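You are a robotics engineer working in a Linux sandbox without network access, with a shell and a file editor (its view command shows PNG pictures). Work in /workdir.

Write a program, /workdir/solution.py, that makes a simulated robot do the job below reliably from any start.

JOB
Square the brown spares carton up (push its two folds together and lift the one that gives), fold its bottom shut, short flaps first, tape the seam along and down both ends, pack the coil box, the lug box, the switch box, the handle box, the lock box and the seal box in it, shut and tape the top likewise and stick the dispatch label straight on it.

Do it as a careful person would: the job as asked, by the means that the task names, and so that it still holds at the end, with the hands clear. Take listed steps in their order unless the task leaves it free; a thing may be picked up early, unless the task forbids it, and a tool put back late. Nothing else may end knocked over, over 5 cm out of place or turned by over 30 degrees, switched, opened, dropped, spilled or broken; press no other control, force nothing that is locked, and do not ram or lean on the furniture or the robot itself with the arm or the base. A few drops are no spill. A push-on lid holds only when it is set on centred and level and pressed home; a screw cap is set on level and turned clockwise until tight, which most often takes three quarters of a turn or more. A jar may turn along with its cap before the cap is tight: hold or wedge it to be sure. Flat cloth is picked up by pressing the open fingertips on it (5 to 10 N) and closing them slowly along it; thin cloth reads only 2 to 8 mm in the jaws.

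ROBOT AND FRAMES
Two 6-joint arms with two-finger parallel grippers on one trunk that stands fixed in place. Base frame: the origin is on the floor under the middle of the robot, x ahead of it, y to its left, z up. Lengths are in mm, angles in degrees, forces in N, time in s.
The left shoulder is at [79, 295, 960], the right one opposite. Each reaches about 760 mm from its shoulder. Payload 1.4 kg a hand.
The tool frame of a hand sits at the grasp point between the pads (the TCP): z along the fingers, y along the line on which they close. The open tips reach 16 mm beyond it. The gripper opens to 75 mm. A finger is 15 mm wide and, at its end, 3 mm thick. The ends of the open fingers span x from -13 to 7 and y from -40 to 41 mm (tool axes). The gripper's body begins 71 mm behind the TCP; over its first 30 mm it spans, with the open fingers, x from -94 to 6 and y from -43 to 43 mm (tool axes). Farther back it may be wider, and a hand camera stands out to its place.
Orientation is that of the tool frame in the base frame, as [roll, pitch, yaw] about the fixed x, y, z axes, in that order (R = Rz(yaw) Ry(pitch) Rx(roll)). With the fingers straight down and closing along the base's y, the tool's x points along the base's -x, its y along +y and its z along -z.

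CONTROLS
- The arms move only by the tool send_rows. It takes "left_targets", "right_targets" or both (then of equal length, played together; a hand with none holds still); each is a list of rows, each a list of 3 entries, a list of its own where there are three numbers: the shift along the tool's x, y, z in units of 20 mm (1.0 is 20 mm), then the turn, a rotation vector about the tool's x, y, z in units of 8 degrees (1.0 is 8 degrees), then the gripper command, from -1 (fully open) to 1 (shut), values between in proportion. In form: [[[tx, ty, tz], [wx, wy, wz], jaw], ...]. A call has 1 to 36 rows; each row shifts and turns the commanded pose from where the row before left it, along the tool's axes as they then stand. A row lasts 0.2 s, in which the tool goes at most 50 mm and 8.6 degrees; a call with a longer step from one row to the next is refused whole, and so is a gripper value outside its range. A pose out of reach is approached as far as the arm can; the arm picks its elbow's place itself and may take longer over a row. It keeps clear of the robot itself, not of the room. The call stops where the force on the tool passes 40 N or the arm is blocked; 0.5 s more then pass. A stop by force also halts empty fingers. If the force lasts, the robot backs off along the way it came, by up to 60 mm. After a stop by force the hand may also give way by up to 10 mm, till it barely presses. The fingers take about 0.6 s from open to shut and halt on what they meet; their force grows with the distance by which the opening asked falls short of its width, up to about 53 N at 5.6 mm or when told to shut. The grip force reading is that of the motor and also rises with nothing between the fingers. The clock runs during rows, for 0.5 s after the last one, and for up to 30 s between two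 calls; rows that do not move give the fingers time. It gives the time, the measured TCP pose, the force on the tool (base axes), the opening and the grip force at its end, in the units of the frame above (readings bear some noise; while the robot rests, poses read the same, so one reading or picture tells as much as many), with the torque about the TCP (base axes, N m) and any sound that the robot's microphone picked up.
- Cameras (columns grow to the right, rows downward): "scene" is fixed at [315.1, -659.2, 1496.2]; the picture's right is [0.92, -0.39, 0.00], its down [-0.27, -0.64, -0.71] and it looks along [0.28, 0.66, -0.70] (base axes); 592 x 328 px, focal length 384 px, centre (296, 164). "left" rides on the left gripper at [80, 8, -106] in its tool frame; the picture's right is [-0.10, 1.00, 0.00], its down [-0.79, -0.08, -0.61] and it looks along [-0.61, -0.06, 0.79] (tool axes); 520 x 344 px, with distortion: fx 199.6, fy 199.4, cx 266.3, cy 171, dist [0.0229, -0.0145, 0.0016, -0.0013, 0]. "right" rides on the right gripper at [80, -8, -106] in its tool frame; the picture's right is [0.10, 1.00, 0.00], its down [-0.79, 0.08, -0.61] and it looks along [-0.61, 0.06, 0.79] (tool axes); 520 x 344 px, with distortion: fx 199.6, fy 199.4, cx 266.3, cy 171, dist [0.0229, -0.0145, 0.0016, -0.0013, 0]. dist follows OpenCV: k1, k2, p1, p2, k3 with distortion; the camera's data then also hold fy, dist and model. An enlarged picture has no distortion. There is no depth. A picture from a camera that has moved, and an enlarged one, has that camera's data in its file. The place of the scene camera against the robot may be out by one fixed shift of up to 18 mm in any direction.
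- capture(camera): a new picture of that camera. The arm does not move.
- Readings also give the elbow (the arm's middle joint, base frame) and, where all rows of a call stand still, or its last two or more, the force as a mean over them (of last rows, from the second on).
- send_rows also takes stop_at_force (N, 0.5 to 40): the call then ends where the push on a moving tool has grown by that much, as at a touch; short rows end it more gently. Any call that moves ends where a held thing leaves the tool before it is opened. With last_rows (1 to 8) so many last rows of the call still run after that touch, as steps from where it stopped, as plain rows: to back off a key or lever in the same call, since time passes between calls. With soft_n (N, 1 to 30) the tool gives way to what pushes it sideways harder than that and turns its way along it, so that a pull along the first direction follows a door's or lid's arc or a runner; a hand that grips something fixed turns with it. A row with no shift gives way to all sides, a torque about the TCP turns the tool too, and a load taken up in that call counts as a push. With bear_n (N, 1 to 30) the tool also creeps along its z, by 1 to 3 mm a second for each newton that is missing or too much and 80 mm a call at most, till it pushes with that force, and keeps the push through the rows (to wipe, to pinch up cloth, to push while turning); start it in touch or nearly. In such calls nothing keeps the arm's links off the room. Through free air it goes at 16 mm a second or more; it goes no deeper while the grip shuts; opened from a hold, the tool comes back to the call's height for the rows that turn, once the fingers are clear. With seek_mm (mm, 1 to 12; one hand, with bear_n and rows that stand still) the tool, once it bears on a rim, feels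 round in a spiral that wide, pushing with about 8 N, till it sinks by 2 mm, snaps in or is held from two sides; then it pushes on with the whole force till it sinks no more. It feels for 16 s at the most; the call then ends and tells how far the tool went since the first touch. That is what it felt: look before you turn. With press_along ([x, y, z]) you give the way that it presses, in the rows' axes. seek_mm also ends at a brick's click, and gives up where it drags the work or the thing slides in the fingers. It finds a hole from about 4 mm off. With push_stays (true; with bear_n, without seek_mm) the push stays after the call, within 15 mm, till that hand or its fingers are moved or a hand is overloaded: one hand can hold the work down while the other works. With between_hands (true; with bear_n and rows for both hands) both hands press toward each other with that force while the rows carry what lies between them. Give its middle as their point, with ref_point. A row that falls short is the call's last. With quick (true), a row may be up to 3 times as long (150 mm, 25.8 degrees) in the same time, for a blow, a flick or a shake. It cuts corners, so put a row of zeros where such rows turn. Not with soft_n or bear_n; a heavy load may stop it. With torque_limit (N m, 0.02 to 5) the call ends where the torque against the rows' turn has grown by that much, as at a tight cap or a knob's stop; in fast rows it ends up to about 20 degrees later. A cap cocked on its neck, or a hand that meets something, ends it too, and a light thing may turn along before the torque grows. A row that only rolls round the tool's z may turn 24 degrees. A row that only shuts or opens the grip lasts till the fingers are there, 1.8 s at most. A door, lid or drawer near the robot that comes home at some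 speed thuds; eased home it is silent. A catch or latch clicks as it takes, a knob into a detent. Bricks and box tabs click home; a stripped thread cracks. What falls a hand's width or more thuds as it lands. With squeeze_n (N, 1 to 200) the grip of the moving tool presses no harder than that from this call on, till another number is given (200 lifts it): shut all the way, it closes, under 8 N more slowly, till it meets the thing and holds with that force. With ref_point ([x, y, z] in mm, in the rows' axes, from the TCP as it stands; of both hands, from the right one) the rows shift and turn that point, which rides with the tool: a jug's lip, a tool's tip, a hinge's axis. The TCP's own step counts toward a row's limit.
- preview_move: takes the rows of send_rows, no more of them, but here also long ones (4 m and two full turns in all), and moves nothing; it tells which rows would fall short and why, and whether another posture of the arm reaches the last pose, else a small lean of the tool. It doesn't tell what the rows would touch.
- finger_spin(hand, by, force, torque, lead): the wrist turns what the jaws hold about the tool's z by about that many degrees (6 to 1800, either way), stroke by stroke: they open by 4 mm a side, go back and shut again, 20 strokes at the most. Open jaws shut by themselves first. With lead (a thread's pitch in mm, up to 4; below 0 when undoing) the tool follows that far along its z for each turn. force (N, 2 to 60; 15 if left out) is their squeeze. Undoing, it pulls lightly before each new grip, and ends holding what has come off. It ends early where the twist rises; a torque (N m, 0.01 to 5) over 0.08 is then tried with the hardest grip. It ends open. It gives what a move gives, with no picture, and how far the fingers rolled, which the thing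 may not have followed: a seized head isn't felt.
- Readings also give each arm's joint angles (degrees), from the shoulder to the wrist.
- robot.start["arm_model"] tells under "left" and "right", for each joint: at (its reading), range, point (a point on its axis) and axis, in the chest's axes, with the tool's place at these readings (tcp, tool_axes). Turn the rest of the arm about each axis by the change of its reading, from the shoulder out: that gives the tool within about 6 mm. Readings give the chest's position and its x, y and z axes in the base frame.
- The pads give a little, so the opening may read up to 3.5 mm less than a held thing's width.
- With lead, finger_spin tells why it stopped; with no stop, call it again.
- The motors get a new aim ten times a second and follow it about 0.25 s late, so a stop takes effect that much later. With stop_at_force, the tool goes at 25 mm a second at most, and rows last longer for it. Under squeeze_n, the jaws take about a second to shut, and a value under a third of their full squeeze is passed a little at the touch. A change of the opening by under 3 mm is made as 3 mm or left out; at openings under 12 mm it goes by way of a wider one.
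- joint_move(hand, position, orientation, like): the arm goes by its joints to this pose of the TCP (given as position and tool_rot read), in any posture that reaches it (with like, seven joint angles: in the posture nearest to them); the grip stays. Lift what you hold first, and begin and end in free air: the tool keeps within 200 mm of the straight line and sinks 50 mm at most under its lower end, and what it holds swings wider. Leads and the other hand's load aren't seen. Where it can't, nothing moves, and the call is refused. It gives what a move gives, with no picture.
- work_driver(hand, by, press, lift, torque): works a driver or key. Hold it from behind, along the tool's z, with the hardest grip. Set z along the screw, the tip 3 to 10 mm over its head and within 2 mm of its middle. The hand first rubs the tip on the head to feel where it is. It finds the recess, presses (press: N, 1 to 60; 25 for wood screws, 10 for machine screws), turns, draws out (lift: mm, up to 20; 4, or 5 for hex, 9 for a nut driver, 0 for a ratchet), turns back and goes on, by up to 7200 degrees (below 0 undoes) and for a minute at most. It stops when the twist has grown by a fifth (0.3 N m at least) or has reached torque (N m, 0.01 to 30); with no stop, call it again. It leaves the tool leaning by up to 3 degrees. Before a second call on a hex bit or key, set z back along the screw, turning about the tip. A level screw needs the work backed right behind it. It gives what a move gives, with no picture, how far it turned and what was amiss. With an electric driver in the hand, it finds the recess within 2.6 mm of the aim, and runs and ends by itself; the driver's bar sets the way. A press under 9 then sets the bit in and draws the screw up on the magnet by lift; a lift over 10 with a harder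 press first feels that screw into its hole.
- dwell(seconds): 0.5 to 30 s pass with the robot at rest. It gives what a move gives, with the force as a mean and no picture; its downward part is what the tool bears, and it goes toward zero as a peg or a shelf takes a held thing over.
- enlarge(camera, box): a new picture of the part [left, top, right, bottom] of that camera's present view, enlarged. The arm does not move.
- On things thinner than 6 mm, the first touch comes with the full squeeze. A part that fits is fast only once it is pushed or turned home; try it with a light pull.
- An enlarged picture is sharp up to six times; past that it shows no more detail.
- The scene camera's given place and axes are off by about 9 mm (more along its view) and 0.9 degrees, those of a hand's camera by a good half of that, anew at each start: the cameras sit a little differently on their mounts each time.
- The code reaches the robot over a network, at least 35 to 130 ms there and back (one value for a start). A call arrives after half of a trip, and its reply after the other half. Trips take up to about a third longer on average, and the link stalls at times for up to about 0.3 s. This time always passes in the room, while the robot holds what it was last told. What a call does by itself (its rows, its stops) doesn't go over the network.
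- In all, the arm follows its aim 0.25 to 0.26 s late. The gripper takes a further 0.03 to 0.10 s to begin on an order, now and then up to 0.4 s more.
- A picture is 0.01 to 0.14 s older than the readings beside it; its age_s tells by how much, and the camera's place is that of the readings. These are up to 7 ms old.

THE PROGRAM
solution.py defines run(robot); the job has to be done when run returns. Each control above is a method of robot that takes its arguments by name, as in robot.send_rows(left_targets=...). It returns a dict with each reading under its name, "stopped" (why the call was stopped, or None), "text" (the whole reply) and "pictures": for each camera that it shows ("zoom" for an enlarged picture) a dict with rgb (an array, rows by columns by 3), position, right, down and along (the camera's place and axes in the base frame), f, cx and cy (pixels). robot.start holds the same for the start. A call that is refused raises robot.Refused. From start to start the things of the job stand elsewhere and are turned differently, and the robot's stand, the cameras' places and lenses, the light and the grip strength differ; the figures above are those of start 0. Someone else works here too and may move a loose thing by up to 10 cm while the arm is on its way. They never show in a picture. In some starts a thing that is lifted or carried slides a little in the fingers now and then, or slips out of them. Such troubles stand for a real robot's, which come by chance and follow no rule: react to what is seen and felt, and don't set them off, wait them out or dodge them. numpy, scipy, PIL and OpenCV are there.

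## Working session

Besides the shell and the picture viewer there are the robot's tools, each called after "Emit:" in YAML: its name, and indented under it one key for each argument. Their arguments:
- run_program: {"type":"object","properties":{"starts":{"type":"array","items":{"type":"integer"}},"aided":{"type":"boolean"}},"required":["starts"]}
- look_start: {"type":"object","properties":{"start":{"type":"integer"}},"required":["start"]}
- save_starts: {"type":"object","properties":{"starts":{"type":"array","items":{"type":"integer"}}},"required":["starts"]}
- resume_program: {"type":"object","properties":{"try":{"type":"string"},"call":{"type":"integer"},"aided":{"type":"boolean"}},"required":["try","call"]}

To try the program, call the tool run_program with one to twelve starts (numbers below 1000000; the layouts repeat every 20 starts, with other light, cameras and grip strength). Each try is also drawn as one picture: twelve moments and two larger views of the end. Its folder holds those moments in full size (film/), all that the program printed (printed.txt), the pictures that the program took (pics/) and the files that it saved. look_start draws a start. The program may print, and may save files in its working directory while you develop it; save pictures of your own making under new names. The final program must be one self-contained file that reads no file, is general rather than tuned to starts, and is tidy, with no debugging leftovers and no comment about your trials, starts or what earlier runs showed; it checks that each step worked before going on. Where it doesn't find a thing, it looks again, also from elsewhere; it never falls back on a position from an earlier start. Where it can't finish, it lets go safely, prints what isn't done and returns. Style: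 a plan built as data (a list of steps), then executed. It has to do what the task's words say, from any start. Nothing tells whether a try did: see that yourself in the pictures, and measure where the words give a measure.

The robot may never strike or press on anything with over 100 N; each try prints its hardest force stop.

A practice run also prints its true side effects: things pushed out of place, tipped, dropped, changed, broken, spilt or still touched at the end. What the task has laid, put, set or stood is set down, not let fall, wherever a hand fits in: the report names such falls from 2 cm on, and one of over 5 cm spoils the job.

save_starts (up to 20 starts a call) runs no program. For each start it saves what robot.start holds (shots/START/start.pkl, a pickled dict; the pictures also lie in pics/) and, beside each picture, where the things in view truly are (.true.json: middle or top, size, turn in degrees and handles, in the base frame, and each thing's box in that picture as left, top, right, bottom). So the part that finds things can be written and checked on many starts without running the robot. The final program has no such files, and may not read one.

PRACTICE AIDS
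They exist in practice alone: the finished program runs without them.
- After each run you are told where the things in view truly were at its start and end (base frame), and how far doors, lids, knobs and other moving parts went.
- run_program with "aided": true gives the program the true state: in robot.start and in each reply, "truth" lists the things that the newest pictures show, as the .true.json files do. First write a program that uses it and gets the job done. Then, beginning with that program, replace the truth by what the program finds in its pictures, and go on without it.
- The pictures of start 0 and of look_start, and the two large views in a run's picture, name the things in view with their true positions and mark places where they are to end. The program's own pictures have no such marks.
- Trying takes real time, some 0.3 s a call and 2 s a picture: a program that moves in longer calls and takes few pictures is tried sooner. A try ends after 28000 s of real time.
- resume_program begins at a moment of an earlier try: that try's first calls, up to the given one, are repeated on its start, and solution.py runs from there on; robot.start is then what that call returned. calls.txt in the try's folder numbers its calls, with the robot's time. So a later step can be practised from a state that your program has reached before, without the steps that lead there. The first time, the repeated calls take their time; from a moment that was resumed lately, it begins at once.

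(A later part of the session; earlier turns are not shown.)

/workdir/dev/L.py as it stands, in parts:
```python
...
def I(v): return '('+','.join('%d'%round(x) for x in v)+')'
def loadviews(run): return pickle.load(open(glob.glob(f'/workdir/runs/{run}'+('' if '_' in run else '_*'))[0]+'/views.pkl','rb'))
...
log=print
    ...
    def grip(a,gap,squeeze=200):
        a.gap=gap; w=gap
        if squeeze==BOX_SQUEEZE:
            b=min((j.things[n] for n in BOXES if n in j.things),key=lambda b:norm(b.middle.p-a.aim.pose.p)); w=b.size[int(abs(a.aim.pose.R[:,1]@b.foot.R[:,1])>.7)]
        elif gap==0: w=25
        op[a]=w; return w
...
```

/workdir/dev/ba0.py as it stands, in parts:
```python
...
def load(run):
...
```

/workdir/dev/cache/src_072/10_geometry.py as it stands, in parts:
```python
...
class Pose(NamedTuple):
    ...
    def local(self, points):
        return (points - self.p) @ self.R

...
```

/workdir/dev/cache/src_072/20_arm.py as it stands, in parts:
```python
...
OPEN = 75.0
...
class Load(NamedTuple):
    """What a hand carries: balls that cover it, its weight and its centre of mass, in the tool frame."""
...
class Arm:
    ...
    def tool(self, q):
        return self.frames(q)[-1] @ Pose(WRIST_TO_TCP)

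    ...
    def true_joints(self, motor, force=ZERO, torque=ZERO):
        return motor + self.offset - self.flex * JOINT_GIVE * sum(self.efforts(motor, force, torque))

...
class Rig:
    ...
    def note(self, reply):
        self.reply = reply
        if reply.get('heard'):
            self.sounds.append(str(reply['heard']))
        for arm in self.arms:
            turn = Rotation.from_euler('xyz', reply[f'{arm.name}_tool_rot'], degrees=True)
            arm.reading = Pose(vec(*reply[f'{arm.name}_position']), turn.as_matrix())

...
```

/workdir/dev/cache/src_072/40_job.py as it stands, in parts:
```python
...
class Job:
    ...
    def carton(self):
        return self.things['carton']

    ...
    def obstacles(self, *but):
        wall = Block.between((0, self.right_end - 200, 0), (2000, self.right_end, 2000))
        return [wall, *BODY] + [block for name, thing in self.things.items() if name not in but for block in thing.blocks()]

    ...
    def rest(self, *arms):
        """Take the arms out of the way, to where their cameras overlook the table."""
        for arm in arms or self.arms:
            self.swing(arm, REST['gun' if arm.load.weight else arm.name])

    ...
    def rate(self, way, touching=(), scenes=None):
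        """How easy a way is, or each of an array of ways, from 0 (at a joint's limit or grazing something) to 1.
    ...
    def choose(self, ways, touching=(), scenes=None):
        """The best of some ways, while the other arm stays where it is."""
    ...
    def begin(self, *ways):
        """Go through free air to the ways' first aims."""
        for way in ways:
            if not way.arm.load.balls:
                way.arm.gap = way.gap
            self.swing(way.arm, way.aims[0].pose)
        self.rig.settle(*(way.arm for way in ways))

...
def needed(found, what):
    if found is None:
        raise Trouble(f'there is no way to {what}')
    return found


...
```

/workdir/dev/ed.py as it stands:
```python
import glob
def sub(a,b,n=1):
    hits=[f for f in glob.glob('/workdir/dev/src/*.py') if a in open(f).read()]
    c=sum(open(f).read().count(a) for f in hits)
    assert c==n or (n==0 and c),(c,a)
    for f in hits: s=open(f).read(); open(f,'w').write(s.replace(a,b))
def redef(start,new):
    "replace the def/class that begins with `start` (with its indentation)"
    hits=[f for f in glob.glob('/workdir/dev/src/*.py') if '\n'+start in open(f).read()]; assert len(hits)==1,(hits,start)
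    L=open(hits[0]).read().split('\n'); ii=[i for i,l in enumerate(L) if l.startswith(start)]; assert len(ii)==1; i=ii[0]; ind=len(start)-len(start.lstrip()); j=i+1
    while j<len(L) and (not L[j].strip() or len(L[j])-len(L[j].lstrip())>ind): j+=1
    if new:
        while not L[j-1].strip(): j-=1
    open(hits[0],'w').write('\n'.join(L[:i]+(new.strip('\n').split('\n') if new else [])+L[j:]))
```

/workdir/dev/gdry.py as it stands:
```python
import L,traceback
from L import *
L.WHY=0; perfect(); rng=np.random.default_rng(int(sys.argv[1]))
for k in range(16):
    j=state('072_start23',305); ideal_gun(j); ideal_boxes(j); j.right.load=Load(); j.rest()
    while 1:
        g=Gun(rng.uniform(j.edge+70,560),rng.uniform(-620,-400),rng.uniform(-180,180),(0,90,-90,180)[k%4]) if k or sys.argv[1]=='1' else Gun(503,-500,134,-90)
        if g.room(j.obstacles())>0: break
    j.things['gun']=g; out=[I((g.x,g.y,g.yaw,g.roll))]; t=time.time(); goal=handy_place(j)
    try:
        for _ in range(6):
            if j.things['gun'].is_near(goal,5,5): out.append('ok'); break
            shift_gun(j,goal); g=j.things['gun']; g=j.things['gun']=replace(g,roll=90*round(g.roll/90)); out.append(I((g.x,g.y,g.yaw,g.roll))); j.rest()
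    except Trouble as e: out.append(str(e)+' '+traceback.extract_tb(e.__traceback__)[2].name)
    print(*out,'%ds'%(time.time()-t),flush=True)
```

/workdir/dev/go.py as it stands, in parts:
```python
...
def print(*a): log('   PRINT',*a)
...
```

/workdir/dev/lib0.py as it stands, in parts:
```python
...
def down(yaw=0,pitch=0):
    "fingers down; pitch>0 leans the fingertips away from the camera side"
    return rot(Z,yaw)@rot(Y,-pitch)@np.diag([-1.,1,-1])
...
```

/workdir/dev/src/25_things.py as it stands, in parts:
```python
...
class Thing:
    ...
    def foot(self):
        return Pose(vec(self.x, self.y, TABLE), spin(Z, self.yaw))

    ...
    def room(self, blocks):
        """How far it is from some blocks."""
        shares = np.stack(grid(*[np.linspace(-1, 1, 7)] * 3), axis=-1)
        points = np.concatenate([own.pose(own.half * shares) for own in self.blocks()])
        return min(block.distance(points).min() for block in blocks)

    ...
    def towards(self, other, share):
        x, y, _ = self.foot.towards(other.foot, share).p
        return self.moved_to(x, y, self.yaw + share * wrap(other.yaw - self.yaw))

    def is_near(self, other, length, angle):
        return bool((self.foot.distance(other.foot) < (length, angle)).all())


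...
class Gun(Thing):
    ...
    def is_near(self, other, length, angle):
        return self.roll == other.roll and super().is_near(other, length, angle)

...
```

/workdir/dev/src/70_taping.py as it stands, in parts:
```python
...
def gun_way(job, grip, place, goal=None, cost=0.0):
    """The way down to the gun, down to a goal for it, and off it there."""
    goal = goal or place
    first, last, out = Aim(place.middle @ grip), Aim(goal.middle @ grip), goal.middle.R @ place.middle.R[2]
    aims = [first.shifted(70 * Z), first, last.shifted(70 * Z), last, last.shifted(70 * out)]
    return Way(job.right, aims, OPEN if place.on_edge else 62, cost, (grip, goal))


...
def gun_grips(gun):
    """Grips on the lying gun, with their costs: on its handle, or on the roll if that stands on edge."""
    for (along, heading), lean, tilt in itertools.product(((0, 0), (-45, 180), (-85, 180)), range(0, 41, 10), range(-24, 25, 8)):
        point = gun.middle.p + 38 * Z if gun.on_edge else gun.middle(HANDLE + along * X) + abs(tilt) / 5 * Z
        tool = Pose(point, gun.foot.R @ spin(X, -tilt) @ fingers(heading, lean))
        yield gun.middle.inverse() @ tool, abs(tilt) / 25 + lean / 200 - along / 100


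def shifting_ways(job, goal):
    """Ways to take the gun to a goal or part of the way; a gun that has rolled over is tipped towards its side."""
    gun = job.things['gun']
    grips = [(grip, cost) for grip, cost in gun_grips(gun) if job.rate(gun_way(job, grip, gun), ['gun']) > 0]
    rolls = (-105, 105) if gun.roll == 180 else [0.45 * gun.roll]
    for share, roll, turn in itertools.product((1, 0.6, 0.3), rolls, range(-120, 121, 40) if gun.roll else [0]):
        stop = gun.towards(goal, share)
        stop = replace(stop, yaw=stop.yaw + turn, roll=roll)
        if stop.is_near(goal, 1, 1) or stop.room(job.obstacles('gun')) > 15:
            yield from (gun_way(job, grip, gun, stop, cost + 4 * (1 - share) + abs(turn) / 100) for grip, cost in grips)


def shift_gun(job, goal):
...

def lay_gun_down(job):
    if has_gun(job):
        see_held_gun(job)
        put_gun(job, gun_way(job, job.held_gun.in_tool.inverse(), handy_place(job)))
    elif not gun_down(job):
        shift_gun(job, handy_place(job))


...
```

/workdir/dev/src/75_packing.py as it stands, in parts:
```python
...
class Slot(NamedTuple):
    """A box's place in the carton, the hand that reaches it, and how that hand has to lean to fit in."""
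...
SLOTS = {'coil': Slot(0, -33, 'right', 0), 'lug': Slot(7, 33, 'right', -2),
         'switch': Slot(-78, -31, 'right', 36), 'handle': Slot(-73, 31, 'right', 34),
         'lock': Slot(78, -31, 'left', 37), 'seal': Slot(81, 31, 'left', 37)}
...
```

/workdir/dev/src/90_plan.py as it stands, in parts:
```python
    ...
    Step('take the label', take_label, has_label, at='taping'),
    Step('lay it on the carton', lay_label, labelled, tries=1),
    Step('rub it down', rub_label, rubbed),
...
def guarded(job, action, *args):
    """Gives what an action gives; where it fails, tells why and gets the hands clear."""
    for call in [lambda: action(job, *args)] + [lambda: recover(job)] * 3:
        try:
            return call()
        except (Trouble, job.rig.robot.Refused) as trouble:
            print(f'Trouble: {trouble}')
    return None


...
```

```bash
sleep 120; cd /workdir/dev; cat /tmp/bash_jobs.1000/4aabbef3def7/stdout | cut -c1-200; cat o1 o2 | cut -c1-200
```

```text
(503,-500,134,-90) (576,-453,163,0) there is no way to move the tape gun needed 1s
0 op(419,-230) tu(439,-145) pa(429,-65) ta(429,-140) 12:0.27 31:0.27 33:0.30 co,lu,sw  48s
1 ta(418,-170) 8:0.25 12:0.27 31:0.27 se,lu,sw,lu  59s
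2 op(423,-230) tu(443,-145) pa(433,-65) ta(433,-140) 8:0.25 12:0.27 31:0.27 co,lu,co,lu,ha  45s
3 8:0.25 12:0.27 20:0.01 31:0.27 co,lu,sw,ha  53s
4 8:0.25 12:0.27 31:0.27 ha,co,lu,co,lu,sw,se  61s
5 ta(428,-150) 8:0.25 12:0.27 31:0.27 lo,se,lu,co,lu,sw,ha  62s
6 op(419,-230) tu(439,-145) pa(429,-65) ta(429,-140) 12:0.27 31:0.27 33:0.30 se,co,lo,sw,lu,lu,co,lu,ha  70s
7 12:0.27 31:0.27 sw,co,lu  44s
8 12:0.27 31:0.27 co,lu,sw,ha  52s
10 op(320,-250) tu(400,-155) pa(375,-65) 12:0.27 31:0.06 lo,sw,se,co,lu,sw,ha  73s
11 op(380,-250) 8:0.25 12:0.27 31:0.27 sw,ha,co,lu  51s
12 op(431,-230) tu(451,-145) pa(441,-65) ta(441,-140) 8:0.25 12:0.27 31:0.27 co,lu,sw,ha,se  56s
13 op(370,-230) 12:0.27 22:0.30 31:0.27 lo,lu,co,lu,sw,ha  58s
14 tu(403,-145) pa(393,-65) 8:0.25 12:0.27 22:0.15 31:0.27 se,lo,lu,sw,co,lu,sw,ha,se  79s
15 pa(389,-65) 3:0.16 8:0.20 12:0.27 31:0.27 se,co,lo,co,lu,sw  57s
16 pa(389,-65) 12:0.27 31:0.27 lo,ha,lu,lu,sw,se  65s
17 pa(389,-65) 12:0.27 31:0.27 se,lo,co,co,lu,sw  58s
18 op(431,-230) tu(451,-145) pa(441,-65) ta(441,-140) 8:0.16 12:0.27 31:0.27 lo,co,se,ha,lu,co,lu,ha  60s
```

```bash
cd /workdir/dev && cat > y_.py <<'E'
from ed import *
redef("def shifting_ways(",'''def shifting_ways(job, goal):
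    """Ways to take the gun to a goal or part of the way; a gun that has rolled over is tipped towards its side."""
    gun = job.things['gun']
    grips = [(grip, cost) for grip, cost in gun_grips(gun) if job.rate(gun_way(job, grip, gun), ['gun']) > 0]
    stops = [(gun.towards(goal, share), 9 - 4 * share) for share in (1, 0.6, 0.3)]
    if gun.roll:
        rolls = [0.45 * gun.roll] if gun.on_edge else [-105, 105]
        stops += [(replace(goal, yaw=goal.yaw + turn, roll=roll), abs(turn) / 100) for turn in range(-120, 31, 30) for roll in rolls]
    for stop, detour in stops:
        if stop.is_near(goal, 1, 1) or stop.room(job.obstacles('gun')) > 15:
            yield from (gun_way(job, grip, gun, stop, cost + detour) for grip, cost in grips)
''')
E
python3 y_.py; tail -qn1 o1 o2; export OMP_NUM_THREADS=1; python3 gdry.py 0 >o1 2>&1 & python3 gdry.py 1 > o2 2>&1; wait; cat o1 o2 | grep -v "NO WAY" | awk 'NR==1 || !/ ok /'; cat src/80_label.py
```

```text
9 op(360,-230) tu(347,-155) ta(428,-160) 8:0.28 12:0.27 31:0.06 33:0.26 se,lo,sw,co,lu,sw,ha  65s
18 op(431,-230) tu(451,-145) pa(441,-65) ta(441,-140) 8:0.16 12:0.27 31:0.27 lo,co,se,ha,lu,co,lu,ha  60s
(503,-500,134,-90) (547,-472,79,-90) (576,-453,-47,0) (576,-453,43,0) ok 3s
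(548,-441,-179,0) there is no way to move the tape gun needed 0s
       [ 0.2, -0.9,  0.4],
       [-0.5, -0.4, -0.8]])), Gun(x=np.float64(540.6692684725753), y=np.float64(-486.03637522495427), yaw=np.float64(97.24823075364638), roll=0)) cost8.16 margin(36,41,-6,-6,-6) q3 =99 table=40 own() sep=481
(487,-536,179,0) there is no way to move the tape gun needed 0s
(518,-485,150,180) there is no way to move the tape gun needed 1s
# --------------------------------------------------------------------------------------------------- the label

LABEL_LANE = 33    # from the seam to the middle of the label
PINCHED = 16       # so much of the label's length is between the fingers


@dataclass(frozen=True)
class HeldLabel:
    """The label in a tool: how far it is off the fingers' middle, how far it stands out, its turn and its droop."""
    tool: Pose
    turn: float
    aside: float = 0.0
    free: float = LABEL_SIZE[1] - PINCHED
    droop: float = 18.0

    @property
    def root(self):
        """In the tool frame, where the label's middle line leaves the fingers."""
        return Pose(TIP + self.aside * X, spin(Y, self.turn))

    def solids(self):
        root = self.tool @ self.root
        slopes = self.droop * (1 - np.linspace(7 / 8, 1 / 8, 4)[:, None] ** 3)
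        line = np.cumsum([ZERO, *self.free / 4 * (cos(slopes) * Z - np.sign(root.R[2, 1]) * sin(slopes) * Y)], axis=0)
        edges = root(line[:, None] + LABEL_SIZE[0] / 2 * np.array([X, -X]))
        return [np.concatenate(pair) for pair in zip(edges, edges[1:])]


def label_evidence(views):
    return Evidence(views, 'pale green', 'table carton tape dark', printed='dark')


def peeling_ways(job, label):
    """Ways to pinch the end that the feeder holds out and peel the label off upward."""
    along = label.foot.R[:, 1]
    for turn, lean in itertools.product(range(-60, 61, 15), (72, 66, 60)):
        R = fingers(label.yaw + 90, lean, -90) @ spin(Y, -turn)
        pinch = Aim.at(label.middle((PINCHED - LABEL_SIZE[1] / 2) * Y), R)
        aims = [pinch.shifted(-45 * along), pinch, pinch.shifted(50 * Z + 8 * along), pinch.shifted(120 * Z - 30 * along)]
        yield Way(job.left, aims, 30, abs(turn) / 150 + (72 - lean) / 60, turn)


def take_label(job):
    job.rest()
    job.things['feeder'], job.things['label'] = find_feeder(job.look(job.things['feeder'], 110), job.edge)
    way = needed(job.choose(peeling_ways(job, job.things['label']), ['feeder', 'label']), 'take the label')
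    job.begin(way)
    job.follow([way], 1, 2)
    job.rig.grip(job.left, 0)
    job.follow([way], 2, speed=6)
    job.held_label = HeldLabel(job.left.pose, way.note)
    corners = job.left.pose.local(np.concatenate(job.held_label.solids()))
    job.left.load = Load(tuple((*corner, 20) for corner in corners))


def laying_ways(job):
    """Ways to lower the label's far end onto its place and let the rest follow."""
    held, lid = job.held_label, job.carton.lid
    for lean in (66, 60, 54):
        R = fingers(job.carton.yaw, lean, -90) @ held.root.R.T
        roots = [lid((LABEL_SIZE[1] / 2 - held.free * cos(slope), LABEL_LANE, held.free * sin(slope)))
                 for slope in np.linspace(105 - lean, 7, 4)]
        aims = [Aim.at(root, R, part=held.root.p) for root in roots]
        yield Way(job.left, [aims[0].shifted(35 * Z), *aims, aims[-1].shifted(-40 * lid.R[:, 0])], cost=(66 - lean) / 60)


def has_label(job):
    """Bring the label over its place and see how it sits in the jaws."""
    job.begin(needed(job.choose(laying_ways(job), ['carton'], []), 'bring the label to the carton'))
    guess = replace(job.held_label, tool=job.left.pose)
    evidence = label_evidence(job.look_at_load(job.left, guess))
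    job.held_label = evidence.fit([guess], turn=4, aside=4, free=4, droop=4)
    return evidence.support(job.held_label) > 0.8


def pressing_ways(job, point, force):
    """Ways for the right fingertip to press on a point of the lid."""
    for toe, lean in itertools.product((60, 90, 120), (25, 40, 55, 65)):
        press = Aim.against(job.carton.lid(point), fingers(job.carton.yaw + toe, lean), -Z, force)
        yield Way(job.right, [press.relaxed().shifted(45 * Z), press.relaxed(), press], cost=lean / 200)


def lay_label(job):
    """Lay the label on the lid and let go of it while the other hand holds its far end down."""
    way = needed(job.choose(laying_ways(job), ['carton'], []), 'lay the label on the carton')
    job.rig.track({job.left: way.aims[:1] + way.aims[:-1]}, 8, job.held_label.root.p)
    job.left.load = Load()
    hold = needed(job.choose(pressing_ways(job, (42, LABEL_LANE, 0), 12), ['carton']), 'hold the label down')
    job.begin(hold)
    job.follow([hold], 1, speed=8)
    job.rig.grip(job.left, 14)
    job.rig.move({job.left: [way.aims[-1], way.aims[-1].shifted(60 * Z)]}, 6)
    job.rig.move({job.right: hold.aims[1::-1]}, 10)


def labelled(job):
    """Whether the label lies on the lid, along its edges."""
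    carton = see_carton(job)
    x, y, z = carton.lid(LABEL_LANE * Y)
    place = Cuboid(x, y, carton.yaw - 90, tuple(LABEL_SIZE), z - TABLE)
    evidence = label_evidence(job.look(place, 30))
    label = evidence.fit([place], x=8, y=8, yaw=4)
    log('   label',I(carton.lid.local(label.middle.p)),label.yaw-place.yaw,evidence.support(label))
    return evidence.support(label) > 0.8 and label.is_near(place, 25, 8)


def rubbing_way(job, gap):
    """The way to draw the left fingertips over the label from its far end."""
    R = fingers(job.carton.yaw, 43)
    stroke = [Aim.against(job.carton.lid((along, LABEL_LANE, 0)), R, -Z, 8) for along in np.linspace(53, -60, 6)]
    first, last = stroke[0].relaxed(), stroke[-1].relaxed()
    return Way(job.left, [first.shifted(35 * Z), first, *stroke, last, last.shifted(35 * Z)], gap)


def rub_label(job):
    """Rub the label down from its middle outward while the other hand holds the carton."""
    strokes = [rubbing_way(job, gap) for gap in (0, 28, 58)]
    holds = [way._replace(aims=way.aims + way.aims[-1:] * 7) for way in pressing_ways(job, (60, -58, 0), 15)]
    _, hold = needed(job.choose_pair([strokes[-1], *holds], ['carton']), 'rub the label down')
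    job.begin(hold)
    job.follow([hold], 1, 3, speed=10)
    for way in strokes:
        job.begin(way)
        job.follow([way], 1, 2, speed=8)
        job.rig.track({job.left: way.aims[2:-2]}, 8, normal=Z)
        job.follow([way], -2, speed=10)
    job.rig.move({job.right: hold.aims[1::-1]}, 10)
    job.rubbed = True


def rubbed(job):
    return job.rubbed and labelled(job)
```

```bash
cd /workdir/dev && cat > y_.py <<'E'
from ed import *
sub("""110), job.edge)
    way = needed(job.choose(peeling""","""110), job.edge)
    job.held_label, job.left.load = None, Load()
    way = needed(job.choose(peeling""")
sub('''see how it sits in the jaws."""
    job.begin(needed(job.choose(laying''','''see how it sits in the jaws."""
    if not job.held_label:
        return False
    job.begin(needed(job.choose(laying''')
sub('''holds its far end down."""
''','''holds its far end down."""
    if not job.held_label:
        return
''')
sub("""    job.rig.grip(job.left, 14)
""","""    job.rig.grip(job.left, 14)
    job.held_label = None
""")
sub("lay_label, labelled, tries=1)","lay_label, labelled)")
sub("""        lay_gun_down(job)
    job.rest()
""","""        lay_gun_down(job)
    job.rest()
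    if job.held_label:
        job.held_label, job.left.load = None, Load()
        job.rig.grip(job.left, OPEN)
""")
sub("except (Trouble, job.rig.robot.Refused) as trouble:","except Exception as trouble:")
E
python3 y_.py; python3 b.py go 072_start23 305 STOP=23
```

```text
smoke ok enlarge
```

Emit:
resume_program:
  try: "072_start23"
  call: 305
  aided: true

```text
start 23: the program ran to its end; ended at 1299 s after 440 calls; force stops 0; side effects: none; picture: runs/074_start23/film.png
truly, at the start (base frame, mm): brown spares carton middle [504.0, -62.0, 742.0], turned -91.0 degrees; coil box middle [543.0, 224.0, 759.0], turned 28.0 degrees; brown spares carton inside top [459.0, -61.0, 818.0], turned -91.0 degrees; lug box middle [555.0, 121.0, 757.0], turned -178.0 degrees; switch box middle [622.0, 124.0, 755.0], turned 11.0 degrees; handle box middle [501.0, 379.0, 754.0], turned 161.0 degrees; lock box middle [386.0, 300.0, 753.0], turned 24.0 degrees; seal box middle [449.0, 172.0, 752.0], turned 78.0 degrees; dispatch label middle [644.0, 253.0, 815.0], turned -85.0 degrees; brown spares carton front bottom flap middle [415.0, -61.0, 742.0], turned to 0.0 degrees (shut 90.0, open 0.0); brown spares carton left bottom flap middle [419.0, -25.0, 748.0], turned to 0.0 degrees (shut 90.0, open 0.0); brown spares carton back bottom flap middle [413.0, -210.0, 751.0], turned to 0.0 degrees (shut 90.0, open 0.0); brown spares carton right bottom flap middle [417.0, -246.0, 744.0], turned to -0.0 degrees (shut 90.0, open 0.0); brown spares carton left wall middle [504.0, -26.0, 748.0], turned to 2.0 degrees (shut 90.0, open 0.0); brown spares carton back wall middle [502.0, -211.0, 751.0], turned to 178.0 degrees (shut 90.0, open 0.0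); brown spares carton right wall middle [502.0, -247.0, 744.0], turned to 2.0 degrees (shut 90.0, open 0.0)
truly, at the end (base frame, mm): brown spares carton middle [476.0, -143.0, 792.0], turned -89.0 degrees; coil box middle [365.0, -149.0, 763.0], turned -176.0 degrees; lug box middle [432.0, -153.0, 763.0], turned -178.0 degrees; switch box middle [366.0, -75.0, 762.0], turned 1.0 degrees; handle box middle [427.0, -79.0, 761.0], turned 1.0 degrees; lock box middle [386.0, 300.0, 753.0], turned 24.0 degrees; seal box middle [449.0, 172.0, 752.0], turned 78.0 degrees; dispatch label middle [644.0, 253.0, 815.0], turned -85.0 degrees; brown spares carton back top flap middle [323.0, -150.0, 881.0], turned to 0.9 degrees (shut 90.0, open 0.0); brown spares carton right top flap middle [403.0, -258.0, 877.0], turned to -0.0 degrees (shut 90.0, open 0.0); brown spares carton left top flap middle [397.0, -35.0, 877.0], turned to 0.0 degrees (shut 90.0, open 0.0); brown spares carton back wall middle [323.0, -150.0, 792.0], turned to 91.5 degrees (shut 90.0, open 0.0); brown spares carton right wall middle [402.0, -258.0, 792.0], turned to 88.5 degrees (shut 90.0, open 0.0); brown spares carton front top flap middle [476.0, -143.0, 881.0], turned to 0.4 degrees (shut 90.0, open 0.0); brown spares carton left wall middle [397.0, -35.0, 792.0], turned to 88.5 degrees (shut 90.0, open 0.0); brown spares carton right bottom flap middle [401.0, -220.0, 746.0], turned to 89.9 degrees (shut 90.0, open 0.0)
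truly, parts that move: brown spares carton front bottom flap turns from 90 (shut) to 0 (open) degrees: 0 at the start, -3.8 to 90.5 on the way, 90.2 at the end; brown spares carton left bottom flap turns from 90 (shut) to 0 (open) degrees: 0 at the start, 0 to 158 on the way, 89.9 at the end; brown spares carton back bottom flap turns from 90 (shut) to 0 (open) degrees: 0 at the start, -4.7 to 90.4 on the way, 90.2 at the end; brown spares carton right bottom flap turns from 90 (shut) to 0 (open) degrees: -0 at the start, -0 to 143.7 on the way, 89.9 at the end; brown spares carton left wall turns from 90 (shut) to 0 (open) degrees: 2 at the start, 2 to 102.6 on the way, 88.5 at the end; brown spares carton back wall turns from 90 (shut) to 0 (open) degrees: 178 at the start, 45 to 178 on the way, 91.5 at the end; brown spares carton right wall turns from 90 (shut) to 0 (open) degrees: 2 at the start, 2 to 135 on the way, 88.5 at the end; brown spares carton left top flap turns from 90 (shut) to 0 (open) degrees: 0 at the start, 0 to 0 on the way, 0 at the end
```

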